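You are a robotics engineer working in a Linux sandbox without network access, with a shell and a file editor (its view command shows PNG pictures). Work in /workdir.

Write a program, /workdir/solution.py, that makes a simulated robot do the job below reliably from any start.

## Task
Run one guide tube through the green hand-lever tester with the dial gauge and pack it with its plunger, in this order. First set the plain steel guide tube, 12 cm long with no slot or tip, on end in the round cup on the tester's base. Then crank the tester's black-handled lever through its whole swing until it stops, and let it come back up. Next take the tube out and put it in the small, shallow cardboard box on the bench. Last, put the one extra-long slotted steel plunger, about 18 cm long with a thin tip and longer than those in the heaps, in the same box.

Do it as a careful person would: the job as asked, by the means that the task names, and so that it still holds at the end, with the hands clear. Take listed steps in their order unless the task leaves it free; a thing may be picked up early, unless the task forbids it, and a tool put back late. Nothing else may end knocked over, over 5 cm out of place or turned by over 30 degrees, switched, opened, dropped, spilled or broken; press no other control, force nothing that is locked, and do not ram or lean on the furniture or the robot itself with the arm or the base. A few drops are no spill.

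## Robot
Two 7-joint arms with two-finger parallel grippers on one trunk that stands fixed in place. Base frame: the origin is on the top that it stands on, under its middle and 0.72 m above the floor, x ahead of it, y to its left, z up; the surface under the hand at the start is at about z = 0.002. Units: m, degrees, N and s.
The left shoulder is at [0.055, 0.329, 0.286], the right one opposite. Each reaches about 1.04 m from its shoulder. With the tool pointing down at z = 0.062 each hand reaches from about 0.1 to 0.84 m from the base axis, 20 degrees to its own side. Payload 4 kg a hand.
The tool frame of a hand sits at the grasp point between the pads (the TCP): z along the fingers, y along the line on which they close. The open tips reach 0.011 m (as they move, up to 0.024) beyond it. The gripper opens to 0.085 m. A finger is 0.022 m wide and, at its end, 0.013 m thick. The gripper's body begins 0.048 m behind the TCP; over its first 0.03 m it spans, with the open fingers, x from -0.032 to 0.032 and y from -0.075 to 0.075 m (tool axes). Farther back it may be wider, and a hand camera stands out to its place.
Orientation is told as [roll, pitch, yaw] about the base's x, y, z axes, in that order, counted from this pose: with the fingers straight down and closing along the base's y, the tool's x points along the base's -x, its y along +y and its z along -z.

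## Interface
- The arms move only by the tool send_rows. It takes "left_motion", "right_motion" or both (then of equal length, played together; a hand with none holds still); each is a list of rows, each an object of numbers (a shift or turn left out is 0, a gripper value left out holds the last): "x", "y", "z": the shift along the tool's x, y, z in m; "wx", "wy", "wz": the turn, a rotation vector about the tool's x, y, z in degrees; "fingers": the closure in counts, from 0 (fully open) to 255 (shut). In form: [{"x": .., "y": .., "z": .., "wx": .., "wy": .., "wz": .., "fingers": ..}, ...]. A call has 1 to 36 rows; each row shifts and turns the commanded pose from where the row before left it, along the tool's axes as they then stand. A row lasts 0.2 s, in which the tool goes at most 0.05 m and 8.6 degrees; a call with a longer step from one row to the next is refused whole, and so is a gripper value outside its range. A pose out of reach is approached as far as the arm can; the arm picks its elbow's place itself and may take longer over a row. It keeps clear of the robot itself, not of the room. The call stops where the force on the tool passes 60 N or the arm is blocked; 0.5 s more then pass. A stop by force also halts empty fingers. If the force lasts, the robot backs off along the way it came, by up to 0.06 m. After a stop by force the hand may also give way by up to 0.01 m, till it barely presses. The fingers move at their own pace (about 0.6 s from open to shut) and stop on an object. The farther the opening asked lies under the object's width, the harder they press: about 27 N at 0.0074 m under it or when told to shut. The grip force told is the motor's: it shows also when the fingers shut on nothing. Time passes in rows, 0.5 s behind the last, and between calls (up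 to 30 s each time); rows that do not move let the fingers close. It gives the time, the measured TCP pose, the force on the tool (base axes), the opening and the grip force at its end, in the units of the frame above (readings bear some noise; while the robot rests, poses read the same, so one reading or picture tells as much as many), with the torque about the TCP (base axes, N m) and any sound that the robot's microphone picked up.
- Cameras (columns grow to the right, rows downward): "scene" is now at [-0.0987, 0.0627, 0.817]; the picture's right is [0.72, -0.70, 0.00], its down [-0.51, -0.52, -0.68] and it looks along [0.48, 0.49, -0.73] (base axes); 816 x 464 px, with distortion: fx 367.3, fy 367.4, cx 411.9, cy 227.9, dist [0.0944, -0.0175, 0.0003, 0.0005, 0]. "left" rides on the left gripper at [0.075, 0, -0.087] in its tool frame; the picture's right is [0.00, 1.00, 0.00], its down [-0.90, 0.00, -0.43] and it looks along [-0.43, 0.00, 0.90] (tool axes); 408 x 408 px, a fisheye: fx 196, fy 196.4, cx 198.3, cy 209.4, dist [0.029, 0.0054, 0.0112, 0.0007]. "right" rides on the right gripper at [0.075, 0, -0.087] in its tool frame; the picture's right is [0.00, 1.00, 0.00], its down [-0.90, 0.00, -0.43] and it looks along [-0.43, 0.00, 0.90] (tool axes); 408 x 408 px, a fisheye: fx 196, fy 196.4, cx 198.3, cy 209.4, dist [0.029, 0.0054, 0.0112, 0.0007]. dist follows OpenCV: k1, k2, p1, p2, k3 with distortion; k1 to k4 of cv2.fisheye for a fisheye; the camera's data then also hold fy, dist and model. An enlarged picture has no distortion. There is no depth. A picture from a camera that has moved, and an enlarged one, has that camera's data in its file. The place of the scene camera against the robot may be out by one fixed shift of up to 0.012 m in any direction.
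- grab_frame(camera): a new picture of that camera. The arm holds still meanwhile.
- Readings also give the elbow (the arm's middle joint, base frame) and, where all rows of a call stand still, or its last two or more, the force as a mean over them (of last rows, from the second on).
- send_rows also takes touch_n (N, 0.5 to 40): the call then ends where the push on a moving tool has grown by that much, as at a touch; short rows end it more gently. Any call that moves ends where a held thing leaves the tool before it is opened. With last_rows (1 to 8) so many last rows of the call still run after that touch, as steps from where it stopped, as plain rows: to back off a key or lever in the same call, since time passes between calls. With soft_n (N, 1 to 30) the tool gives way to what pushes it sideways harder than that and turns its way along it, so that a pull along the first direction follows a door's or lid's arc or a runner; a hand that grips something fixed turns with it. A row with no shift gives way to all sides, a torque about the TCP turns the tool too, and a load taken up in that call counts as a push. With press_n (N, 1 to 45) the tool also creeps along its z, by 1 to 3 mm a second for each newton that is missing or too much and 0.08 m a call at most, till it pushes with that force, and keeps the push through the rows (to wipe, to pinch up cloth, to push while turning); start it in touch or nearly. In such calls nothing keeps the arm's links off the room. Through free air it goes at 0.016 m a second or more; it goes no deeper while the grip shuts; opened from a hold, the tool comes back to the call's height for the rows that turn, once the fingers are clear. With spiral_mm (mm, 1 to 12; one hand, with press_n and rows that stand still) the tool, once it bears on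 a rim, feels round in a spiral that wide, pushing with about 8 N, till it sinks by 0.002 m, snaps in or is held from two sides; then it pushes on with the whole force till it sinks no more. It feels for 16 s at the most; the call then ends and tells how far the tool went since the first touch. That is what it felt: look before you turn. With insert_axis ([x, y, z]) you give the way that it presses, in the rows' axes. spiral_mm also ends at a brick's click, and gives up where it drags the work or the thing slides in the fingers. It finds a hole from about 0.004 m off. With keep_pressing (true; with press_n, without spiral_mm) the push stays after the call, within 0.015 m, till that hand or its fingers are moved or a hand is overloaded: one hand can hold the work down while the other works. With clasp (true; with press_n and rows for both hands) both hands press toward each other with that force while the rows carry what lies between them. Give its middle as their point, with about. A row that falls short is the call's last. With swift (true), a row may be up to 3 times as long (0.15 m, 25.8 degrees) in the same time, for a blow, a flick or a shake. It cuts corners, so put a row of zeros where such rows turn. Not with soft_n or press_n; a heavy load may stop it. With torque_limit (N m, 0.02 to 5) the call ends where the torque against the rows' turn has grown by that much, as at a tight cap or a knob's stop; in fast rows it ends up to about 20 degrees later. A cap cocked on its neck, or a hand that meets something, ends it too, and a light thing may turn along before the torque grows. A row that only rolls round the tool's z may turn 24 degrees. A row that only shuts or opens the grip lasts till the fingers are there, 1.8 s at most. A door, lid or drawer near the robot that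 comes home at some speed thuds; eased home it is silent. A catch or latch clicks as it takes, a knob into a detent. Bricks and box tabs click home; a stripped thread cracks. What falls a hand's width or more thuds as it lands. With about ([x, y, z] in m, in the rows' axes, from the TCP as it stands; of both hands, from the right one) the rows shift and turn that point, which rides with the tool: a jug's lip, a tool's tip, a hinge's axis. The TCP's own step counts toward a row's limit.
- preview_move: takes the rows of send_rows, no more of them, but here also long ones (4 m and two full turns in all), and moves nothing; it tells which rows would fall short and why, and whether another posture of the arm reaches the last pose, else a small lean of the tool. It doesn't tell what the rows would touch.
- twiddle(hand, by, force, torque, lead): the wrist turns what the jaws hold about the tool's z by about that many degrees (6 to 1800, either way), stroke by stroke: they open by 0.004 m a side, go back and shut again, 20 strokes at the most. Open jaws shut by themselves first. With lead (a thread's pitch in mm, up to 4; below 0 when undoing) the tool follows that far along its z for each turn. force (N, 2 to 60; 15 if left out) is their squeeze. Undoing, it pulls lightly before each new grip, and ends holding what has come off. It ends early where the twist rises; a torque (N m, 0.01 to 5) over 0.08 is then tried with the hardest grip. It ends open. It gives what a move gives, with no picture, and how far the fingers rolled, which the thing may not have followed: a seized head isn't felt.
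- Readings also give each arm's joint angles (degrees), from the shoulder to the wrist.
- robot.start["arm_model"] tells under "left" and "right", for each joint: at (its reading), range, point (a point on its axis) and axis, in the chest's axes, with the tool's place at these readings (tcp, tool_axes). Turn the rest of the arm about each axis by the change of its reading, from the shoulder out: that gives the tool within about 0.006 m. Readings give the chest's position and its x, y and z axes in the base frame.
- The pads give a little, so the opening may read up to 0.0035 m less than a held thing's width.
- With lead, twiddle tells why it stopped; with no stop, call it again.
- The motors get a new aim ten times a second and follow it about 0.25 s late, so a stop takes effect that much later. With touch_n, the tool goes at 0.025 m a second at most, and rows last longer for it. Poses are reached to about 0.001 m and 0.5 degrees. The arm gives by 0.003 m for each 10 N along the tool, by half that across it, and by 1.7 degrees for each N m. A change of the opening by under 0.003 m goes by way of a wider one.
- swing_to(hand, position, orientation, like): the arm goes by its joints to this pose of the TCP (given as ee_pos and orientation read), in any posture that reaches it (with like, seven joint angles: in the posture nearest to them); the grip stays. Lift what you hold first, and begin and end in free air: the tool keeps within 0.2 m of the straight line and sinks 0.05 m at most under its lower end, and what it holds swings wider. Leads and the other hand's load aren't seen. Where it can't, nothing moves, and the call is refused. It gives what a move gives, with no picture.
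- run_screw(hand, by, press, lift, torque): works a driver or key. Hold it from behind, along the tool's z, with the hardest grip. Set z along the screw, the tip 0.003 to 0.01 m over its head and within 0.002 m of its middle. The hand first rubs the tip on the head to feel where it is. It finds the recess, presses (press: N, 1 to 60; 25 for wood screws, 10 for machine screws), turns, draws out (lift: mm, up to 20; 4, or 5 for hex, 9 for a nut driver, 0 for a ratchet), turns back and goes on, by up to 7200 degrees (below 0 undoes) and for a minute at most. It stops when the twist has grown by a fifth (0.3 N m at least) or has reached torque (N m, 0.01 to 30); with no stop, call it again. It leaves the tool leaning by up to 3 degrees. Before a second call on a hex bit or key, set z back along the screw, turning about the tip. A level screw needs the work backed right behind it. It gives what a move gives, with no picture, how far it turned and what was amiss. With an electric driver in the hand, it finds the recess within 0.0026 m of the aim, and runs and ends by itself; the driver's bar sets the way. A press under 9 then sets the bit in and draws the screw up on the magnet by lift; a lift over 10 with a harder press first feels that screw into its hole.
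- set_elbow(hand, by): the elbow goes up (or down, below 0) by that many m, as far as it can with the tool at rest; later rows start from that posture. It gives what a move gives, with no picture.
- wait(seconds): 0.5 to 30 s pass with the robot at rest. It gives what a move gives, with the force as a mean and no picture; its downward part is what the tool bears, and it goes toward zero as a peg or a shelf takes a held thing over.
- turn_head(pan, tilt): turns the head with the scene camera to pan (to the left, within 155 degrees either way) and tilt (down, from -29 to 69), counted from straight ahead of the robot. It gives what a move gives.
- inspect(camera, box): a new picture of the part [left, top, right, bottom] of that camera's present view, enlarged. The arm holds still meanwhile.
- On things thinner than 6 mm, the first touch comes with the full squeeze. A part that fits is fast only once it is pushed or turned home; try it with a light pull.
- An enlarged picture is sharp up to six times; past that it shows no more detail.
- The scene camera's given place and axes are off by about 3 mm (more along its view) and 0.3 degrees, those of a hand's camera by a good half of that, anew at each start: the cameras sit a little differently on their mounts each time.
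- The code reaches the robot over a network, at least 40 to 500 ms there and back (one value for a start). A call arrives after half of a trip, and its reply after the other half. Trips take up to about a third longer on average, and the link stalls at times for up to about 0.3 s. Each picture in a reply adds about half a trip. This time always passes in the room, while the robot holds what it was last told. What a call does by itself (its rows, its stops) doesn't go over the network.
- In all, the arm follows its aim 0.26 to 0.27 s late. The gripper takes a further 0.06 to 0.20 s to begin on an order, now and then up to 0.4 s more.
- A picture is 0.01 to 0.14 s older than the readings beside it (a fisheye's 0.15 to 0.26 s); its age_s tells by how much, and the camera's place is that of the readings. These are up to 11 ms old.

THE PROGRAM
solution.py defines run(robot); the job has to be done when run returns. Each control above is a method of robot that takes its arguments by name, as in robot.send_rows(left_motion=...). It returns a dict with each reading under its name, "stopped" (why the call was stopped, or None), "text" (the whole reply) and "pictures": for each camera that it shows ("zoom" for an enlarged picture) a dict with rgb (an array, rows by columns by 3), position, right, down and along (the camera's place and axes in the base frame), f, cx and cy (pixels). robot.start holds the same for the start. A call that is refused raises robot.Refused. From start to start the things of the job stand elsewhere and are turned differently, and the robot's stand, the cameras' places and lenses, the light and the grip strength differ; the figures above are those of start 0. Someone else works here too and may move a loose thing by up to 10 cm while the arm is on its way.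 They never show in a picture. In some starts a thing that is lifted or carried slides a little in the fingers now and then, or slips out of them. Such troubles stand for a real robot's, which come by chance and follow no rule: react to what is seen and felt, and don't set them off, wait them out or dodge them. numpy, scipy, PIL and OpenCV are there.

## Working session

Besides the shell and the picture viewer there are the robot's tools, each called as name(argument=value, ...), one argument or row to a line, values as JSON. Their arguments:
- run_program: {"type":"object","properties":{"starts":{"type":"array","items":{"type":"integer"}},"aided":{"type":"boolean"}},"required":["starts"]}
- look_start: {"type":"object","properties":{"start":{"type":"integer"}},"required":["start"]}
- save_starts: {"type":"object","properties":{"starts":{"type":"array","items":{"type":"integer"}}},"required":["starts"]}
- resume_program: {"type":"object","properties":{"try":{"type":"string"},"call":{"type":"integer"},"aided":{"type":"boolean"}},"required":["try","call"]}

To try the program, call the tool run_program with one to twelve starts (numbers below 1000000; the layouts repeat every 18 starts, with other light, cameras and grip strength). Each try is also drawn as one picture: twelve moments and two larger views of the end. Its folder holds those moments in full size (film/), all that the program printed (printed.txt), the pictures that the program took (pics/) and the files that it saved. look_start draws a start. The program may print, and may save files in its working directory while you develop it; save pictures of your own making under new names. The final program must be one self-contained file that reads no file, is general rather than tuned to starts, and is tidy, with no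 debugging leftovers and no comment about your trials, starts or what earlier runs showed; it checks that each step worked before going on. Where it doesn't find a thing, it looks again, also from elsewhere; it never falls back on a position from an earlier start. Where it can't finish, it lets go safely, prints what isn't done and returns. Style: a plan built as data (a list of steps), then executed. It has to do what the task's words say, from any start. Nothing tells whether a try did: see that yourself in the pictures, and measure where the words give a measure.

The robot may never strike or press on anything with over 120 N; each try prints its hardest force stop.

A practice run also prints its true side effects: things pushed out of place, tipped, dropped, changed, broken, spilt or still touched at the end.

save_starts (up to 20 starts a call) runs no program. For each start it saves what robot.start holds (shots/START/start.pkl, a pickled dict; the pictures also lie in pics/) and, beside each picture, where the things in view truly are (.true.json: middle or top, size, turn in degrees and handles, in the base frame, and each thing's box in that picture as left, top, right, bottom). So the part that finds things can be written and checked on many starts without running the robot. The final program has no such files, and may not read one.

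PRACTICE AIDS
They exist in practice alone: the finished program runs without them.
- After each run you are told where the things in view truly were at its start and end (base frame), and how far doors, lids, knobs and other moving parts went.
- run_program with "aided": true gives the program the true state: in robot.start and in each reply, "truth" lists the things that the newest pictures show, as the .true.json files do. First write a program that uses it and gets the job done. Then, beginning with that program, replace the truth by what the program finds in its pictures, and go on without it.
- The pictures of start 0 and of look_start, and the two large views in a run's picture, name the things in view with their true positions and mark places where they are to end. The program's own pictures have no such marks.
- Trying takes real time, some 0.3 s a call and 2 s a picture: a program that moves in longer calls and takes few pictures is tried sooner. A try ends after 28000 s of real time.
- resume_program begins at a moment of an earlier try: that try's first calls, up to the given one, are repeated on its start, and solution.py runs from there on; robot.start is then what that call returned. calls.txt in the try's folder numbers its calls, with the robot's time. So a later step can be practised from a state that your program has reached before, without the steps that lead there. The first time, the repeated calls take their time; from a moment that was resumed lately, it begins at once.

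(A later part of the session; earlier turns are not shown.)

```bash
cd /workdir; ls; wc -l src/*; cat build.sh; cat dev.py; cat fake.py
```

```text
build.sh
cam.py
dev.py
explore_base.py
fake.py
kin.py
old
pics
runs
s1.py
s2.py
s3.py
s4.py
s5.py
shots
solution.py
src
start0
t1.py
t2.py
t3.py
t4.py
t5.py
t6.py
tbl.py
  214 src/a_kin.py
   37 src/b_things.py
   91 src/b_view.py
  208 src/c_find.py
  191 src/d_plan.py
   76 src/e_hand.py
  396 src/f_job.py
   79 src/z_dev.py
 1292 total
#!/bin/bash
cd /workdir; cat src/a_kin.py src/b_things.py src/b_view.py src/c_find.py src/d_plan.py src/e_hand.py src/f_job.py > solution.py
for f in "$@"; do cat src/$f.py >> solution.py; done
import glob,json,pickle,time,sys,os
from PIL import Image
from cam import montage
SRC=[f for f in sorted(glob.glob('/workdir/src/[a-y]_*.py')) if 'dev' not in f]
for f in SRC: exec(compile(open(f).read(),f,'exec'))
np.set_printoptions(precision=4,suppress=True,linewidth=200)
CAMERA=np.array([0.075,0,-0.087])
def pic(f):
    f=f.replace('.png',''); p=json.load(open(f+'.json')); p['rgb']=np.array(Image.open(f+'.png').convert('RGB')); return p
def tool_of(p):
    M=np.array([p['right'],p['down'],p['along']]).T
    A=np.array([[0,1,0],unit([-.9,0,-.43]),unit([-.43,0,.9])]).T
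    R=Rotation.from_matrix(M@A.T).as_matrix(); return frame(np.array(p['position'])-R@CAMERA,R)
def view_of(f,opening=0.085,wood=None,tool=None):
    p=pic(f); v=View(p,tool_of(p) if tool is None else tool,opening,wood); v.rgb=p['rgb']; return v
def truth_of(s): return {t['name']:t for t in json.load(open('/workdir/shots/%d/pics/000_left.true.json'%s))['things']}
def g8(x): return np.dstack([(np.clip(x,0,1)*255).astype(np.uint8)]*3) if x.ndim==2 else (np.clip(x,0,1)*255).astype(np.uint8)
def overlay(v,T,outline,scale=2,col=(255,0,0),im=None):
    if im is None: im=cv2.resize(v.rgb,None,fx=scale,fy=scale,interpolation=cv2.INTER_CUBIC)
    pts,_=outline(carry_points(np.linalg.inv(T),v.eye))
    for u in v.project(carry_points(T,pts.reshape(-1,3))): cv2.circle(im,tuple(np.round((u+.5)*scale-.5).astype(int).tolist()),1,col,-1)
    return im
def yaw(T): return np.degrees(np.arctan2(T[1,0],T[0,0]))
def wrap(a,p): return (a+p/2)%p-p/2
# offline stand-in: kinematics only, perception replaced by truth
from dev import *
class Fake:
    class Refused(Exception): pass
    def __init__(s,n):
        s.start=pickle.load(open('shots/%d/start.pkl'%n,'rb')); s.arm=Arm(s.start,'left'); s.q=np.radians(s.start['left_joint angles']); s.w=.085; s.thing=0; s.t=0; s.minm=99
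    def read(s):
        T=s.arm.forward(s.q[None])[0][0]
        return {'left_ee_pos':T[:3,3],'left_orientation':Rotation.from_matrix(T[:3,:3]@FINGERS_DOWN).as_euler('xyz',degrees=True),'left_joint angles':np.degrees(s.q),'left_grip_width':s.w,'stopped':None}
    def swing_to(s,like,**k):
        d=np.abs(np.radians(like)-s.q).max(); s.t+=np.degrees(d)/20+.5; s.q=np.radians(like); r=s.read()
        if s.verbose: print('   swing',np.round(like),r['left_ee_pos'].round(3),r['left_orientation'].round())
        return r
    def send_rows(s,left_motion,**k):
        T=s.arm.forward(s.q[None])[0][0]; P=[]
        for r in left_motion:
            if 'fingers' in r: s.w=max(s.thing if s.w>s.thing else 0,.085*(1-r['fingers']/255))
            T=T@frame([r.get(a,0) for a in 'xyz'],Rotation.from_rotvec([r.get('w'+a,0) for a in 'xyz'],degrees=True).as_matrix()); P.append(T)
        W,ok=s.arm.track(s.q[None],np.array(P)[None]); s.q=W[0,-1]; s.t+=.2*len(P)+.5; r=s.read(); m=s.arm.margin(W).min(); s.minm=min(s.minm,m)
        if s.verbose and len(P)>1: print('   rows',len(P),np.degrees(s.q).round(),r['left_ee_pos'].round(3),r['left_orientation'].round(),'margin %.0f'%m)
        return r
def setup(n,verbose=False):
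    R=Fake(n); R.verbose=verbose; job=Job(R); T=truth_of(n); b=job.bench; cup=np.array(T["tester's cup"]['top'])*[1,1,0]
    b.tester=frame(cup); b.strip=frame(cup+[.123,-.2465,0],turn(UP,90)); b.box=frame(np.array(T['pack box']['top'])*[1,1,0],turn(UP,T['pack box']['yaw']))
    b.rods={TUBE:level_frames([*T['guide tube']['centre'],0,0]),PLUNGER:level_frames([*T['long plunger']['centre'],90,0])}
    b.note_bare(job.hand.first_view)
    job.hand.look=lambda *a: job.hand.first_view
    job.spot_rod=lambda rod,*a: b.rods[rod]
    job.handle_is_up=lambda: True
    globals().update(spot_box=lambda *a: b.box, fit=lambda v,f,o,g,*a:(g,np.ones(4)), standing_tube=lambda v,e,g:(g,True))
    import dev; dev.spot_box=spot_box; dev.fit=fit; dev.standing_tube=standing_tube
    cg=job.choose_grip
    def choose(rod,spots):
        R.thing=diameter(rod); t=time.time(); r=cg(rod,spots)
        print('  grip',rod.name,r and ('tilt %.0f back %d'%(np.degrees(np.arcsin(abs(r[0][2,0]))),r[0][0,0]<0),r[1][-1].round(3).tolist(),np.degrees(r[2]).round().tolist()),'%.1fs'%(time.time()-t))
        return r
    job.choose_grip=choose
    return R,job
if __name__=='__main__':
    for n in map(int,sys.argv[2:]):
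        R,job=setup(n,sys.argv[1]=='v'); t0=time.time(); print('start',n)
        try:
            job.measure_cup(); print('  cup bearing',job.cup_bearing,np.degrees(job.cup_posture).round())
            job.stand_tube(); job.tube_stands(); R.thing=.024; job.crank(); job.pack(TUBE); job.packed(TUBE); job.pack(PLUNGER); job.packed(TUBE)
        except Setback as e: print('  SETBACK',e)
        print('  robot time %.0f cpu %.0f margin %.0f'%(R.t,time.time()-t0,R.minm),[place_of(np.linalg.inv(job.bench.box)@p).round(3).tolist() for p in job.bench.rods.values()])
```

```bash
cd /workdir; cat src/a_kin.py src/b_things.py src/b_view.py
```

```text
from collections import namedtuple
from functools import partial
from itertools import islice, product

import cv2
import numpy as np
from scipy.spatial.transform import Rotation

UP = np.array([0.0, 0.0, 1.0])
FINGERS_DOWN = np.diag([-1.0, 1.0, -1.0])


def unit(v):
    v = np.asarray(v, float)
    return v / np.linalg.norm(v, axis=-1, keepdims=True)


def turn(axis, degrees):
    return Rotation.from_rotvec(np.radians(degrees) * np.asarray(axis, float)).as_matrix()


def heading(degrees):
    return np.array([np.cos(np.radians(degrees)), np.sin(np.radians(degrees)), 0.0])


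def bearing_of(T):
    return np.degrees(np.arctan2(T[1, 0], T[0, 0]))


def wrap(degrees):
    return (degrees + 180) % 360 - 180


def frame(origin, axes=None):
    T = np.eye(4)
    T[:3, 3] = origin
    if axes is not None:
        T[:3, :3] = axes
    return T


def carry_points(T, points):
    points = np.asarray(points, float)
    moved = points @ np.swapaxes(T[..., :3, :3], -1, -2)
    return moved + (T[..., :3, 3] if T.ndim == 2 else T[..., None, :3, 3])


def shifted(T, by):
    return frame(T[:3, 3] + by, T[:3, :3])


def tool_axes(roll, pitch, yaw):
    return Rotation.from_euler("xyz", [roll, pitch, yaw], degrees=True).as_matrix() @ FINGERS_DOWN


def level_frames(places):
    """Frames from rows of x, y, z, bearing, pitch: x along the bearing and raised by the pitch, y level, z below."""
    places = np.asarray(places, float)
    bearing, pitch = np.radians(places[..., 3]), np.radians(places[..., 4:5])
    ahead = np.stack([np.cos(bearing), np.sin(bearing), 0 * bearing], -1)
    T = np.zeros(places.shape[:-1] + (4, 4))
    T[..., :3, 0] = np.cos(pitch) * ahead + np.sin(pitch) * UP
    T[..., :3, 1] = np.cross(ahead, UP)
    T[..., :3, 2] = np.sin(pitch) * ahead - np.cos(pitch) * UP
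    T[..., :3, 3], T[..., 3, 3] = places[..., :3], 1
    return T


def place_of(T):
    """The inverse of level_frames."""
    ahead = unit(np.cross(UP, T[:3, 1]))
    return np.r_[T[:3, 3], np.degrees([np.arctan2(ahead[1], ahead[0]), np.arctan2(T[2, 0], T[:3, 0] @ ahead)])]


def between(a, b, count):
    """count poses on the straight way from a (left out) to b."""
    share = np.arange(1, count + 1)[:, None] / count
    twist = Rotation.from_matrix(a[:3, :3].T @ b[:3, :3]).as_rotvec()
    poses = np.tile(np.eye(4), (count, 1, 1))
    poses[:, :3, :3] = a[:3, :3] @ Rotation.from_rotvec(share * twist).as_matrix()
    poses[:, :3, 3] = a[:3, 3] + share * (b[:3, 3] - a[:3, 3])
    return poses


def gap(a, b):
    """Distance (m) and angle (degrees) between two poses."""
    angle = Rotation.from_matrix(a[:3, :3].T @ b[:3, :3]).magnitude()
    return np.linalg.norm(a[:3, 3] - b[:3, 3]), np.degrees(angle)


def subdivide(start, corners, step, step_degrees):
    poses = []
    for corner in corners:
        far, angle = gap(start, corner)
        poses.extend(between(start, corner, int(max(1, np.ceil(far / step), np.ceil(angle / step_degrees)))))
        start = corner
    return np.array(poses)


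class Arm:
    def __init__(self, start, hand):
        model = start["arm_model"][hand]
        chest = frame(start["chest position"], np.array(start["chest axes"]).T)
        self.zero = np.radians(model["at"])
        self.limits = np.radians(model["range"])
        self.points = carry_points(chest, model["point"])
        self.axes = unit(np.array(model["axis"]) @ chest[:3, :3].T)
        self.cross = np.array([np.cross(np.eye(3), axis) for axis in self.axes])
        self.tool = chest @ frame(model["tcp"], Rotation.from_matrix(np.array(model["tool_axes"]).T).as_matrix())
        tool, points, _ = self.forward(np.zeros((1, 7)))
        self.straight = tool[0, :3, :3]
        self.foot = points[0, 0] * [1, 1, 0]
        self.shoulder = self.foot + UP * points[0, 1, 2]
        self.upper, self.fore, self.wrist = np.diff([*points[0, [1, 3, 5], 2], tool[0, 2, 3]])

    def forward(self, q):
        n = len(q)
        R, t = np.tile(np.eye(3), (n, 1, 1)), np.zeros((n, 3))
        points, axes = np.empty((n, 7, 3)), np.empty((n, 7, 3))
        angle = (q - self.zero)[:, :, None, None]
        turns = np.eye(3) + np.sin(angle) * self.cross + (1 - np.cos(angle)) * (self.cross @ self.cross)
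        for j in range(7):
            points[:, j], axes[:, j] = R @ self.points[j] + t, R @ self.axes[j]
            R = R @ turns[:, j]
            t = points[:, j] - R @ self.points[j]
        tool = np.tile(np.eye(4), (n, 1, 1))
        tool[:, :3, :3], tool[:, :3, 3] = R @ self.tool[:3, :3], R @ self.tool[:3, 3] + t
        return tool, points, axes

    def settle(self, q, goals, rounds):
        for _ in range(rounds):
            tool, points, axes = self.forward(q)
            miss = np.c_[goals[:, :3, 3] - tool[:, :3, 3],
                         0.5 * np.cross(tool[:, :3, :3], goals[:, :3, :3], axis=1).sum(2)]
            J = np.concatenate([np.cross(axes, tool[:, None, :3, 3] - points), axes], 2)
            step = (J @ np.linalg.solve(J.transpose(0, 2, 1) @ J + 1e-4 * np.eye(6), miss[..., None]))[..., 0]
            q = q + step / np.maximum(1, np.abs(step).max(1, keepdims=True) / 0.3)
        return q, np.linalg.norm(miss, axis=1) < 0.004

    def track(self, q, paths):
        ways, followed = [], np.ones(len(q), bool)
        for k in range(paths.shape[1]):
            q, there = self.settle(q, paths[:, k], 3)
            ways.append(q)
            followed &= there
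        return np.stack(ways, 1), followed

    def margin(self, q):
        """Degrees left to the nearest joint limit."""
        return np.degrees(np.minimum(q - self.limits[:, 0], self.limits[:, 1] - q).min(-1))

    def postures(self, poses, swings=range(-75, 76, 15)):
        """Joint angles that reach the poses, for several swings of the elbow and both wrist flips."""
        index = np.repeat(np.arange(len(poses)), len(swings))
        swing = np.radians(np.tile(swings, len(poses)))[:, None]
        goal = np.array(poses)[index]
        line = goal[:, :3, 3] - self.wrist * goal[:, :3, 2] - self.shoulder
        far = np.linalg.norm(line, axis=1)
        line = unit(line)
        side = unit(np.cross(UP, line))
        side = np.cos(swing) * side + np.sin(swing) * np.cross(line, side)
        bend = np.arccos(np.clip((far**2 - self.upper**2 - self.fore**2) / (2 * self.upper * self.fore), -1, 1))
        lift = np.arctan2(self.fore * np.sin(bend), self.upper + self.fore * np.cos(bend))[:, None]
        along = np.cos(lift) * line + np.sin(lift) * np.cross(line, side)
        upper = np.stack([np.cross(side, along), side, along], 2)
        fore = upper @ Rotation.from_rotvec(bend[:, None] * [0, 1, 0]).as_matrix()
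        shoulder, other = zyz(upper)
        shoulder = np.where(np.abs(shoulder[:, 2:]) <= np.abs(other[:, 2:]), shoulder, other) * [-1, 1, 1]
        wrists = zyz(fore.transpose(0, 2, 1) @ goal[:, :3, :3] @ self.straight.T)
        q = np.vstack([np.c_[shoulder, bend, wrist] for wrist in wrists])
        index = np.tile(index, 2)
        q, there = self.settle(q, np.array(poses)[index], 6)
        good = there & (self.margin(q) > 2)
        return q[good], index[good]


def zyz(R):
    """Both sets of z-y-z angles of rotation matrices."""
    tilt = np.arccos(np.clip(R[:, 2, 2], -1, 1))
    return [np.c_[np.arctan2(s * R[:, 1, 2], s * R[:, 0, 2]), s * tilt, np.arctan2(s * R[:, 2, 1], -s * R[:, 2, 0])]
            for s in (1, -1)]


def block(place, low, high, rounding=0.0):
    low, high = np.array(low, float), np.array(high, float)
    return place @ frame((low + high) / 2), (high - low) / 2 - rounding, rounding


def distance_to(blocks, points):
    nearest = np.full(points.shape[:-1], 1.0)
    for place, half, rounding in blocks:
        out = np.abs((points - place[:3, 3]) @ place[:3, :3]) - half
        d = np.linalg.norm(np.maximum(out, 0), axis=-1) + np.minimum(out.max(-1), 0) - rounding
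        nearest = np.minimum(nearest, d)
    return nearest


def tip_reach(opening):
    return 0.011 + 0.0133 * np.sqrt(max(0.0, 1 - (opening / 0.086) ** 2)) ** 1.6


def hand_spheres(opening):
    """Rows of x, y, z, radius in the tool frame that cover the wrist, the camera and the gripper."""
    half, tip = opening / 2, tip_reach(opening)
    spheres = [(0, 0, z, 0.042) for z in (-0.12, -0.15, -0.18, -0.21, -0.245, -0.28)]
    spheres += [(0.08, 0, -0.094, 0.022), (0.055, 0, -0.108, 0.012), (-0.038, 0, -0.096, 0.024)]
    spheres += [(0.06, y, -0.147, 0.021) for y in (-0.03, 0, 0.03)]
    for side in (-1, 1):
        spheres += [(x, side * (half + 0.007), tip - z, 0.0075) for x in (-0.005, 0.005) for z in (0.007, 0.019, 0.031)]
        spheres += [(0, side * (half + y), tip - 0.052, 0.012) for y in (0.009, 0.021)]
        spheres += [(x, side * (half / 2 + 0.012), tip / 2 - 0.058, 0.013) for x in (-0.009, 0.009)]
        spheres += [(0, side * 0.066, z, 0.013) for z in (-0.046, -0.066, -0.086)]
        spheres += [(0, side * 0.016, -0.078, 0.032)]
    return np.array(spheres)


# A rod is a row of cylinders (from, to, radius) along its x; it is gripped at x = balance.
Rod = namedtuple("Rod", "name parts balance")
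TUBE = Rod("guide tube", ((-0.059, 0.059, 0.007),), -0.008)
PLUNGER = Rod("long plunger", ((-0.0925, 0.0225, 0.01), (0.0225, 0.0925, 0.0035)), -0.028)

# Cuboids are a low and a high corner in the thing's own frame, which lies on the bench.
BOX = (-0.0935, -0.0585, 0.0), (0.0935, 0.0585, 0.048)
BOX_FLOOR = 0.004
BOX_WALLS = [((x * 0.093 - 0.001, -0.0585, 0), (x * 0.093 + 0.001, 0.0585, 0.048)) for x in (-1, 1)]
BOX_WALLS += [((-0.0935, y * 0.058 - 0.001, 0), (0.0935, y * 0.058 + 0.001, 0.048)) for y in (-1, 1)]
STRIP = (-0.128, -0.026, 0.0), (0.128, 0.026, 0.012)
STRIP_PARTS = [STRIP, ((-0.1, -0.022, 0), (0.1, 0.022, 0.051)), ((-0.042, -0.018, 0), (0.042, 0.018, 0.102))]

# The tester's frame lies under the cup, with x pointing away from the column.
PLATE = (-0.13, -0.066, 0.0), (0.059, 0.066, 0.022)
TESTER_PARTS = [((-0.13, -0.066, -0.05), (0.059, 0.066, 0.015)), ((-0.12, -0.027, 0), (-0.068, 0.027, 0.37)),
                ((-0.12, -0.04, 0.287), (0.042, 0.055, 0.373)), ((-0.015, -0.015, 0.224), (0.015, 0.015, 0.44)),
                ((-0.02, -0.02, 0), (0.02, 0.02, 0.064))]
CUP_FLOOR, CUP_RIM, CUP_INNER, CUP_OUTER = 0.039, 0.063, 0.0143, 0.0197
LEVER_PIVOT, LEVER_REST, LEVER_SWING = (-0.045, 0.042, 0.329), -5.6, 80.0
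HANDLE = Rod("lever handle", ((0.122, 0.219, 0.012),), 0.18)


def diameter(rod):
    return 2 * rod.parts[0][2]


def rod_spheres(rod):
    return np.array([(x, 0, 0, radius) for first, last, radius in rod.parts
                     for x in np.linspace(first + radius, last - radius, 7)])


def lever_frame(tester, angle):
    """The frame at the pivot with x along the lever, cranked by the angle."""
    return tester @ frame(LEVER_PIVOT, turn((0, 1, 0), LEVER_REST + angle - 90))


def ramp(values, low, high):
    return np.clip((values - low) / (high - low), 0, 1)


def log_colour(rgb):
    """Blueness, greenness and lightness of each pixel."""
    r, g, b = np.moveaxis(np.log(rgb.astype(np.float32) + 8), -1, 0)
    return np.dstack([b - r, g - (r + b) / 2, (r + g + b) / 3])


class View:
    """A picture of the hand camera: its geometry, and its colours counted from those of the bench's wood."""

    def __init__(self, picture, tool, opening, wood=None):
        self.tool = tool
        self.eye = np.array(picture["position"], float)
        self.axes = np.array([picture["right"], picture["down"], picture["along"]], float)
        self.focal = np.array([picture["f"], picture.get("fy", picture["f"])])
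        self.middle = np.array([picture["cx"], picture["cy"]]) - 0.5
        self.fisheye = picture["dist"] if picture.get("model") == "fisheye" else None
        self.colour = log_colour(picture["rgb"])
        self.open = self.unhidden(opening)
        if wood is None:
            ahead = Chart(tool[:3, 3], 0.15, 0.005, 0.0)
            wood = np.median(self.sample(self.colour, ahead.points), (0, 1))
        self.wood = wood
        self.colour -= wood
        blue, green, light = np.moveaxis(cv2.GaussianBlur(self.colour, (0, 0), 0.7), -1, 0)
        self.blue, self.light = blue, light
        self.steel = ramp(blue, 0.05, 0.45) * ramp(green, 0.08, 0.03) * ramp(light, -1.6, -1.0)
        self.paint = ramp(blue, 0.15, 0.35) * ramp(green, 0.01, 0.07)
        self.card = ramp(blue, -0.08, -0.3) * ramp(green, 0.1, 0.05)
        self.dark = ramp(light, -0.2, -0.6) * ramp(blue, -0.2, -0.05) * ramp(green, 0.0, -0.04)
        self.bare = (np.abs(blue) < 0.15) & (np.abs(green) < 0.05) & (light > -0.55)

    def project(self, points):
        x, y, z = np.moveaxis((points - self.eye) @ self.axes.T, -1, 0)
        if self.fisheye is None:
            scale = 1 / np.maximum(z, 1e-3)
        else:
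            off = np.hypot(x, y) + 1e-9
            angle = np.arctan2(off, z)
            scale = angle * np.polyval([*self.fisheye[::-1], 1], angle * angle) / off
        return np.stack([x * scale, y * scale], -1) * self.focal + self.middle

    def sample(self, image, points):
        return pick(image, self.project(points))

    def cover(self, points):
        """1 inside the convex outline of the points, 0 elsewhere."""
        mask = np.zeros(self.colour.shape[:2], np.float32)
        pixels = np.clip(self.project(points).reshape(-1, 2), -9999, 9999)
        return cv2.fillConvexPoly(mask, cv2.convexHull(pixels.round().astype(np.int32)), 1)

    def unhidden(self, opening):
        """1 where the picture shows the room, 0 on the hand itself and outside the lens's circle."""
        mask = np.zeros(self.colour.shape[:2], np.float32)
        if self.fisheye is None:
            mask[3:-3, 3:-3] = 1
        else:
            cv2.circle(mask, tuple(self.middle.astype(int)), int(1.08 * self.focal[0]), 1, -1)
        spheres = hand_spheres(opening)
        spheres = spheres[spheres[:, 0] < 0.04]
        circle = np.linspace(0, 2 * np.pi, 16, endpoint=False)[:, None]
        for centre, radius in zip(carry_points(self.tool, spheres[:, :3]), spheres[:, 3]):
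            sight = unit(centre - self.eye)
            if sight @ self.axes[2] > 0.3:
                side = unit(np.cross(sight, self.axes[1]))
                rim = centre + 1.15 * radius * (np.cos(circle) * side + np.sin(circle) * np.cross(sight, side))
                mask *= 1 - self.cover(rim)
        return mask


def pick(image, pixels):
    """The image's values at pixel places of any shape; 0 outside it."""
    flat = pixels.reshape(-1, 2).astype(np.float32)
    padded = np.zeros((-(-len(flat) // 1024) * 1024, 2), np.float32)
    padded[:len(flat)] = flat
    values = cv2.remap(image.astype(np.float32, copy=False), padded.reshape(-1, 1024, 2), None, cv2.INTER_LINEAR)
    return values.reshape(len(padded), -1)[:len(flat)].reshape(pixels.shape[:-1] + image.shape[2:])


class Chart:
    """A square grid of level points around a middle: rows go along y, columns along x."""

    def __init__(self, middle, reach, step, height):
        ticks = step * np.arange(-round(reach / step), round(reach / step) + 1)
        x, y = np.meshgrid(middle[0] + ticks, middle[1] + ticks)
        self.points, self.step = np.dstack([x, y, np.full_like(x, height)]), step
```

```bash
cd /workdir; cat src/c_find.py src/d_plan.py
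```

```text
def outside(x, y, low, high):
    """How far points lie outside a rectangle; below 0 inside it."""
    return np.max([low[0] - x, x - high[0], low[1] - y, y - high[1]], 0)


def contrast(inside, around, strictness=1.0):
    return (inside / inside.sum() - strictness * around / around.sum()).astype(np.float32)


def search(view, feature, chart, pattern, reach, turns, allowed=True):
    """The level frame in the chart at which the weakest part of a pattern answers best, and that answer."""
    seen = view.sample(feature * view.open, chart.points)
    grid = Chart((0, 0), reach, chart.step, 0.0).points
    best, place = -np.inf, None
    for degrees in turns:
        x, y, _ = np.moveaxis(grid @ turn(UP, degrees), -1, 0)
        answer = np.min([cv2.filter2D(seen, -1, part, borderType=cv2.BORDER_CONSTANT) for part in pattern(x, y)], 0)
        answer = np.where(allowed, answer, -1)
        at = np.unravel_index(answer.argmax(), answer.shape)
        if answer[at] > best:
            best, place = answer[at], frame(chart.points[at] * [1, 1, 0], turn(UP, degrees))
    return place, best


def fit(view, feature, outline, guess, spread, blurs, either_way=False):
    """Moves a thing from a guessed frame until its outline lies on the picture's edges.

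    spread gives the doubt along and about the thing's axes (m, degrees). Returns the frame and, for each piece
    of the outline, how much the feature drops across it."""
    random = np.random.default_rng(0)
    spread = np.array(spread, float)
    layers = feature.reshape(*feature.shape[:2], -1)

    def frames(changes):
        T = np.tile(np.eye(4), (len(changes), 1, 1))
        T[:, :3, 3] = (changes * spread)[:, :3]
        T[:, :3, :3] = Rotation.from_rotvec((changes * spread)[:, 3:], degrees=True).as_matrix()
        return guess @ T

    def drops(changes):
        T = frames(changes)
        pixels = view.project(carry_points(T, points.reshape(-1, 3)))
        slope = pick(across, pixels) * normals[:, :1] + pick(down, pixels) * normals[:, 1:]
        drop = -slope.reshape(len(T), *points.shape[:2], -1).mean(2)
        return np.linalg.norm(drop, axis=-1) if either_way else drop[..., 0]

    mean, scatter = np.zeros(6), np.eye(6)
    for blur in blurs:
        smooth = cv2.GaussianBlur(layers, (0, 0), blur).reshape(layers.shape)
        weight = 2.5 * blur * cv2.erode(view.open, np.ones((int(2 * blur) + 1,) * 2))[..., None]
        down, across = (slope * weight for slope in np.gradient(smooth, axis=(0, 1)))
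        place = frames(mean[None])[0]
        points, outward = outline(carry_points(np.linalg.inv(place), view.eye))
        ends = view.project(carry_points(place, np.stack([points, points + 1e-3 * outward]).reshape(2, -1, 3)))
        normals = unit(ends[1] - ends[0])
        scatter = scatter + 0.02 * np.eye(6)
        for _ in range(8):
            changes = random.multivariate_normal(mean, scatter, 200)
            merit = drops(changes).mean(1) - 0.002 * (changes**2).sum(1)
            chosen = changes[np.argsort(-merit)[:25]]
            scatter = 0.3 * scatter + 0.7 * (chosen - mean).T @ (chosen - mean) / len(chosen)
            mean = chosen.mean(0)
    return frames(mean[None])[0], drops(mean[None])[0]


PIECE = np.linspace(-0.8, 0.8, 10)[:, None]


def cuboid_outline(low, high):
    """The four level edges of an upright cuboid that part it from the bench, as seen from an eye."""
    low, high = np.array(low), np.array(high)

    def outline(eye):
        points, outward = [], []
        for axis, sign in ((0, 1), (0, -1), (1, 1), (1, -1)):
            out, along = sign * np.eye(3)[axis], np.eye(3)[1 - axis]
            edge = (low + high) / 2 + (out + PIECE * along) * (high - low) / 2
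            edge[:, 2] = low[2] if (eye - edge[0]) @ out > 0 else high[2]
            points.append(edge)
            outward.append(np.tile(out, (len(PIECE), 1)))
        return np.array(points), np.array(outward)
    return outline


def cuboid_pattern(low, high, slack):
    def pattern(x, y):
        out = outside(x, y, low, high)
        return [contrast(out < 0, (out > slack) & (out < slack + 0.015))]
    return pattern


def rod_outline(rod):
    """Pieces of a rod's outline: its two ends first, then both sides stretch by stretch."""
    def outline(eye):
        far = np.hypot(eye[1], eye[2])
        toward = eye * [0, 1, 1] / far
        along = np.eye(3)[0]
        side = np.cross(along, toward)
        points, outward = [], []
        for sign, end, radius in ((-1, rod.parts[0][0], rod.parts[0][2]), (1, rod.parts[-1][1], rod.parts[-1][2])):
            facing = -np.sign(sign * (eye[0] - end))
            points.append(end * along + radius * (PIECE * side + facing * np.sqrt(1 - PIECE**2) * toward))
            outward.append(np.tile(sign * along, (len(PIECE), 1)))
        for first, last, radius in rod.parts:
            cuts = np.linspace(first, last, round((last - first) / 0.03) + 1)
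            for a, b in zip(cuts, cuts[1:]):
                for sign in (-1, 1):
                    out = radius / far * toward + sign * np.sqrt(1 - (radius / far) ** 2) * side
                    points.append((a + b + PIECE * (b - a)) / 2 * along + radius * out)
                    outward.append(np.tile(out, (len(PIECE), 1)))
        return np.array(points), np.array(outward)
    return outline


def rod_pattern(rod):
    def pattern(x, y):
        outs = [outside(x, y, (first, -radius), (last, radius)) for first, last, radius in rod.parts]
        gap = np.min(outs, 0)
        return [0.007 / min(radius, 0.007) * contrast(out < 0, (gap > 0.004) & (out < 0.014), 2.0)
                for out, (_, _, radius) in zip(outs, rod.parts)]
    return pattern


def rim_outline(eye):
    """The outer and the inner edge of the cup's bright rim."""
    angle = np.linspace(0, 2 * np.pi, 40, endpoint=False).reshape(4, -1)
    out = np.dstack([np.cos(angle), np.sin(angle), 0 * angle])
    return np.vstack([CUP_OUTER * out, CUP_INNER * out]) + CUP_RIM * UP, np.vstack([out, -out])


def tester_pattern(x, y):
    out, off = outside(x, y, *PLATE), np.hypot(x, y)
    return [contrast((out < 0) & (off > 0.035), (out > 0.008) & (out < 0.025)),
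            contrast((out < 0) & (off > 0.035) & (off < 0.05), off < 0.025)]


def corners_of(place, low, high):
    return carry_points(place, list(product(*zip(low, high))))


def rod_ends(rod, place):
    return carry_points(place, [(rod.parts[0][0], 0, 0), (rod.parts[-1][1], 0, 0)])


def beyond(place, cuboid, points):
    """How far points lie outside a cuboid's ground plan."""
    x, y, _ = np.moveaxis(carry_points(np.linalg.inv(place), points), -1, 0)
    return outside(x, y, *cuboid)


def spot_tester(view, middle):
    place, answer = search(view, view.paint, Chart(middle, 0.5, 0.005, PLATE[1][2]), tester_pattern, 0.18, range(0, 360, 6))
    if answer > 0.35:
        return fit(view, view.paint, cuboid_outline(*PLATE), place, (0.006, 0.006, 0, 0, 0, 3), (3, 1.5, 1))[0]


def spot_strip(view, middle):
    place, answer = search(view, view.dark, Chart(middle, 0.45, 0.005, 0.01), cuboid_pattern(*STRIP, 0.006), 0.16, range(0, 180, 5))
    if answer > 0.35:
        return fit(view, view.dark, cuboid_outline(*STRIP), place, (0.006, 0.004, 0, 0, 0, 3), (2, 1))[0]


def spot_box(view, middle, reach):
    chart = Chart(middle, reach + 0.14, 0.005, 0.035)
    place, answer = search(view, view.card, chart, cuboid_pattern(*BOX, 0.015), 0.16, range(0, 180, 6),
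                           np.linalg.norm(chart.points - middle, axis=-1) < reach)
    if answer > 0.35:
        place, drops = fit(view, view.card, cuboid_outline(*BOX), place, (0.012, 0.012, 0, 0, 0, 6), (8, 4, 2, 1))
        if np.sort(drops)[1] > 0.1 or min(drops[:2].max(), drops[2:].max()) > 0.25:
            return place


def spot_rod(view, rod, middle, reach, bench, hidden=()):
    """The level frame of a lying rod within reach of a point; the (rod, frame) pairs in hidden are left aside."""
    steel, radius = view.steel, diameter(rod) / 2
    if bench.box is not None:
        inside = view.cover(corners_of(bench.box, (-0.088, -0.053, 0.004), (0.088, 0.053, 0.04)))
        steel = np.maximum(steel, inside * ramp(view.blue, -0.15, 0.35))
    for other, place in hidden:
        for first, last, r in other.parts:
            steel = steel * (1 - view.cover(corners_of(place, (first - 0.003, -r - 0.001, -r / 2), (last + 0.003, r + 0.001, r / 2))))
    chart = Chart(middle, reach + 0.11, 0.003, radius)
    place, answer = search(view, steel, chart, rod_pattern(rod), 0.115, range(0, 180 * len(rod.parts), 5),
                           np.linalg.norm(chart.points - middle, axis=-1) < reach)
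    if answer < 0.22:
        return None
    centre = place[:3, 3] + radius * UP
    centre += (view.eye - centre) * bench.support(centre) / (view.eye - centre)[2]
    guess = level_frames([*centre, bearing_of(place), 0])
    return fit(view, steel, rod_outline(rod), guess, (0.005, 0.003, 0, 0, 0, 3), (3, 1.5, 1))[0]


def standing_tube(view, empty, guess):
    """Where the tube stands, and whether it does, from what has changed since the picture of the empty cup."""
    across, _, toward = guess[:3, [1, 0, 2]].T
    rows, columns = np.mgrid[:len(view.open), :len(view.open)]
    rays = np.dstack([(np.dstack([columns, rows]) - view.middle) / view.focal, np.ones_like(rows)]) @ view.axes
    points = view.eye + rays * ((guess[:3, 3] - view.eye) @ toward / (rays @ toward))[..., None]
    change = view.colour - empty.sample(empty.colour, points)
    change = cv2.GaussianBlur(change - np.median(change, (0, 1)), (0, 0), 1.0)
    change = ramp(np.linalg.norm(change * [1, 2, 1], axis=-1), 0.03, 0.2).astype(np.float32) * empty.sample(empty.open, points)
    view.change = change
    place, drops = fit(view, change, rod_outline(TUBE), guess, (0.001, 0.004, 0, 0, 0, 0.5), (8, 4, 2))
    top = carry_points(place, [(x, y, 0) for x in np.linspace(-0.056, -0.046, 6) for y in np.linspace(-0.005, 0.005, 6)])
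    view.fill = [view.sample(change, top + by * across).mean() for by in (0, -0.016, 0.016)]
    return place, view.fill[0] - min(view.fill[1:]) > 0.25


HOME = np.radians([0, 0, 0, 90, 0, 90, 90])


def strain(margin, least, ample):
    """0 for an ample margin, rising to 1 at the least that will do; endless below that."""
    return np.where(margin < least, np.inf, ramp(margin, ample, least) ** 2)


def hold_for(rod, tilt, backward=False, deeper=0.0):
    """The rod's frame in the tool frame, for a leaning hand whose fingertips end just short of the rod's far side."""
    lean, radius = np.radians(tilt), diameter(rod) / 2
    rise = tip_reach(2 * radius) * np.cos(lean) + 0.011 * np.sin(lean) + 0.0015 - radius - deeper
    along = rod.balance - (-1 if backward else 1) * rise * np.tan(lean)
    return np.linalg.inv(level_frames([along, 0, rise, 180 * backward, tilt])) @ level_frames(np.zeros(5))


def lying_spot(place, lift):
    """A spot is three places of a rod, from the one where the carrying ends to the one where it rests."""
    return np.array(place) + np.array([[0, 0, lift, 0, 0], [0, 0, 0.02, 0, 0], [0, 0, 0, 0, 0]])


def standing_spot(middle, bearing):
    back = 0.09 * heading(bearing)
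    return np.array([[*(middle + by), bearing, -90] for by in (back + 0.042 * UP, 0.042 * UP, 0 * UP)])


def resample(places, count):
    """Evenly spread places along the lines through the given ones."""
    steps = np.diff(places, axis=0)
    length = np.r_[0, np.cumsum(np.linalg.norm(steps * [1, 1, 1, 0.002, 0.002], axis=1) + 1e-6)]
    return np.stack([np.interp(np.linspace(0, length[-1], count), length, column) for column in np.transpose(places)], 1)


def crossing(start, end, via, height, long_way):
    """Places that take a rod up, over a point to the side of the straight line, and down, turning it on the way."""
    swing = wrap(end[3] - start[3])
    end = np.r_[end[:3], start[3] + swing - long_way * np.copysign(360, swing), end[4]]
    corners = np.array([start, start, (start + end) / 2, end, end])
    corners[1:4, 2] = np.maximum(corners[1:4, 2], height)
    corners[2, :2] += via
    return resample(corners, 24)


class Bench:
    """What the pictures have shown of the bench, and the room that it leaves the arm."""

    def __init__(self, arm):
        self.arm = arm
        self.tester = self.strip = self.box = None
        self.rods = {}
        self.chart = Chart(arm.foot + [0.36, 0.03, 0], 0.45, 0.005, 0.0)
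        self.bare = np.zeros(self.chart.points.shape[:2], bool)

    def note_bare(self, view):
        self.bare |= view.sample(view.bare * view.open, self.chart.points) > 0.9

    def bare_around(self, points):
        """How far the wood is bare around points, not counting the rods."""
        disc = cv2.getStructuringElement(cv2.MORPH_ELLIPSE, (7, 7))
        bare = cv2.morphologyEx(self.bare.astype(np.uint8), cv2.MORPH_CLOSE, disc)
        reach = cv2.distanceTransform(bare, cv2.DIST_L2, 3) * self.chart.step
        return pick(reach, (points[..., :2] - self.chart.points[0, 0, :2]) / self.chart.step)

    def support(self, point):
        """The height of what a rod lies on at this point."""
        if self.box is not None and beyond(self.box, BOX, point) < 0:
            return BOX_FLOOR
        return PLATE[1][2] if beyond(self.tester, PLATE, point) < 0 else 0.0

    def blocks(self, without=()):
        found = [block(frame(self.arm.foot), (-1, -2, -1), (2, -0.48, 0.8))]
        for name, place, parts in (("tester", self.tester, TESTER_PARTS), ("strip", self.strip, STRIP_PARTS),
                                   ("box", self.box, BOX_WALLS)):
            if place is not None and name not in without:
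                found += [block(place, *part) for part in parts]
        if self.tester is not None and HANDLE not in without:
            found.append(block(lever_frame(self.tester, 0), (0, -0.013, -0.013), (0.222, 0.013, 0.013), 0.012))
        for rod, place in self.rods.items():
            if rod not in without:
                found += [block(place, (a, -r, -r), (b, r, r), r) for a, b, r in rod.parts]
        return found

    def room(self, frames, spheres, without=(), floor=-0.01):
        """The distance from spheres that ride on the frames to the nearest thing."""
        centres = carry_points(frames, spheres[:, :3])
        shoulder = block(frame(self.arm.foot), (-0.052, -0.052, -0.1), (0.052, 0.052, 0.345), 0.052)
        nearest = np.minimum(distance_to(self.blocks(without) + [shoulder], centres), centres[..., 2] - floor)
        return (nearest - spheres[:, 3]).min(-1)

    def arm_room(self, q, without=()):
        _, joints, _ = self.arm.forward(q.reshape(-1, 7))
        share = np.linspace(0, 1, 7)[:, None]
        points = np.concatenate([joints[:, [a]] + share * (joints[:, [b]] - joints[:, [a]]) for a, b in ((1, 3), (3, 5))], 1)
        nearest = np.minimum(distance_to(self.blocks({"strip", "box", TUBE, PLUNGER, *without}), points), points[..., 2] - 0.06)
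        return nearest.min(1).reshape(q.shape[:-1]) - 0.06

    def follow(self, q, paths, least=6.0, without=()):
        """The cost of leading the tool along paths from postures, and the postures that it ends in."""
        ways, followed = self.arm.track(q, paths)
        cost = np.where(followed, strain(self.arm.margin(ways).min(1), least, 25), np.inf)
        good = np.isfinite(cost)
        cost[good] += strain(self.arm_room(ways[good][:, ::-2], without).min(1), 0.015, 0.07)
        return cost + 0.02 * np.abs(np.diff(ways, axis=1)).sum((1, 2)), ways[:, -1]

    def best_entry(self, paths, costs, q_now, without=()):
        """Of several paths of the tool: the cost and number of the best, and the posture to begin it in."""
        usable = np.flatnonzero(np.isfinite(costs))
        q, index = self.arm.postures(paths[usable, 0]) if len(usable) else ([], [])
        if not len(q):
            return np.inf, None, None
        total = costs[usable[index]] + self.follow(q, paths[usable[index]], without=without)[0]
        total += 0.15 * np.abs(q - q_now).max(1) + 0.1 * np.abs(q - HOME)[:, [2, 4]].sum(1)
        best = total.argmin()
        return total[best], usable[index[best]], q[best]

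    def carries(self, rod, hold, start, spots, vias, heights):
        """Ways to bring a held rod from a place to rest on one of the spots: (cost, spot number, rod's places)."""
        options = list(product(range(len(spots)), vias, heights, (0, 1)))
        ways = np.array([crossing(start, spots[k][0][0], via, height, long_way) for k, via, height, long_way in options])
        index = np.array([option[0] for option in options])
        frames, grip = level_frames(ways), np.linalg.inv(hold)
        hand = hand_spheres(diameter(rod) + 0.012)
        rooms = np.minimum(self.room(frames @ grip, hand, {rod}), self.room(frames, rod_spheres(rod), {rod}, 0.0))
        ends = np.array([resample(spot, 6) for spot, _ in spots])
        ends_room = self.room(level_frames(ends) @ grip, hand, {"box", TUBE, PLUNGER}).min(1)
        cost = (strain(ends_room, 0.004, 0.03) + [extra for _, extra in spots])[index]
        cost += strain(rooms.min(1) + np.maximum(0, 0.02 - rooms[:, 0]), 0.014, 0.03)
        danger = 1 + 15 * ways[:, 1:, 2] + 5 * ramp(self.bare_around(ways[:, 1:]), 0.06, 0.02)
        cost += 0.5 * (danger * np.linalg.norm(np.diff(ways[..., :3], axis=1), axis=-1)).sum(1)
        return cost, index, np.concatenate([ways, ends[index, 1:]], 1)

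    def box_spots(self, rod):
        """The plunger fits only along a diagonal of the box; the tube goes along a long wall, out of its way."""
        x, y, angle = (-0.022, 0.024, 12.0) if rod is TUBE else (0.001, -0.001, 28.0)
        spots = []
        for side, end in product((1, -1), (1, -1)):
            middle = carry_points(self.box, (end * x, end * side * y, BOX_FLOOR + diameter(rod) / 2))
            place = np.r_[middle, bearing_of(self.box) + side * angle + 90 - 90 * end, 0]
            rest = level_frames(place)
            crowding = min(self.room(rest, rod_spheres(rod), {rod, "box"}, -1),
                           self.room(rest, np.array([(rod.balance, s * 0.017, 0, 0.01) for s in (-1, 1)]), {rod, "box"}, -1))
            spots.append((lying_spot(place, 0.1), 3 * ramp(crowding, 0.004, -0.012)))
        return spots

    def free_spots(self, rod, near):
        """Spots on bare wood from which a rod is easily picked up again, the nearest first."""
        points = self.chart.points[::6, ::6].reshape(-1, 3) + diameter(rod) / 2 * UP
        reach = np.linalg.norm(points - self.arm.foot, axis=1)
        points = points[(reach > 0.27) & (reach < 0.55) & (self.bare_around(points) > 0.05)]
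        places = np.array([[*point, near[3] + by, 0] for point in points for by in (0, -45, 45, -90, 90)]).reshape(-1, 5)
        frames = level_frames(places)
        room = np.minimum(self.room(frames, rod_spheres(rod), {rod}, -1),
                          self.bare_around(carry_points(frames, rod_spheres(rod)[:, :3])).min(1) + 0.02)
        cost = strain(room, 0.04, 0.08) + np.linalg.norm((places - near) * [3, 3, 0, 0.003, 0], axis=1)
        return [(lying_spot(places[k], 0.05), cost[k]) for k in np.argsort(cost)[:8] if np.isfinite(cost[k])]

    def swing_is_clear(self, a, b, opening):
        count = int(np.degrees(np.abs(b - a).max()) / 3) + 3
        q = np.linspace(a, b, count)
        tools = self.arm.forward(q)[0]
        path = tools[:, :3, 3]
        astray = np.linalg.norm(path[:, None] - np.linspace(path[0], path[-1], 20), axis=-1).min(1).max()
        if astray > 0.17 or path[:, 2].min() < min(path[0, 2], path[-1, 2]) - 0.035:
            return False
        rooms = np.minimum(self.room(tools, hand_spheres(opening), floor=0.06), self.arm_room(q))
        gain = 0.001 * np.arange(count) - 0.003
        return (rooms >= np.minimum(0.03, np.minimum(rooms[0] + gain, rooms[-1] + gain[::-1]))).all()

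    def routes(self, start, goal, opening):
        """Lists of postures that lead an empty hand to the goal by clear swings, the shortest first."""
        if self.swing_is_clear(start, goal, opening):
            yield [goal]
        random = np.random.default_rng(0)
        vias = start + random.uniform(0, 1, (600, 1)) * (goal - start)
        vias[:, :6] += random.uniform(0, 1, (600, 1)) * (HOME - vias)[:, :6]
        vias += random.uniform(0, 0.5, (600, 1)) * random.normal(size=vias.shape)
        rooms = np.minimum(self.room(self.arm.forward(vias)[0], hand_spheres(opening), floor=0.06), self.arm_room(vias))
        vias = vias[(rooms > 0.05) & (self.arm.margin(vias) > 10)]
        vias = vias[np.argsort(np.abs(vias - start).max(1) + np.abs(vias - goal).max(1))]
        firsts, lasts = [], []
        for via in vias:
            first, last = self.swing_is_clear(start, via, opening), self.swing_is_clear(via, goal, opening)
            if first and last:
                yield [via, goal]
            firsts += [via] * bool(first)
            lasts += [via] * bool(last)
        for first, last in product(firsts[:20], lasts[:20]):
            if self.swing_is_clear(first, last, opening):
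                yield [first, last, goal]
```

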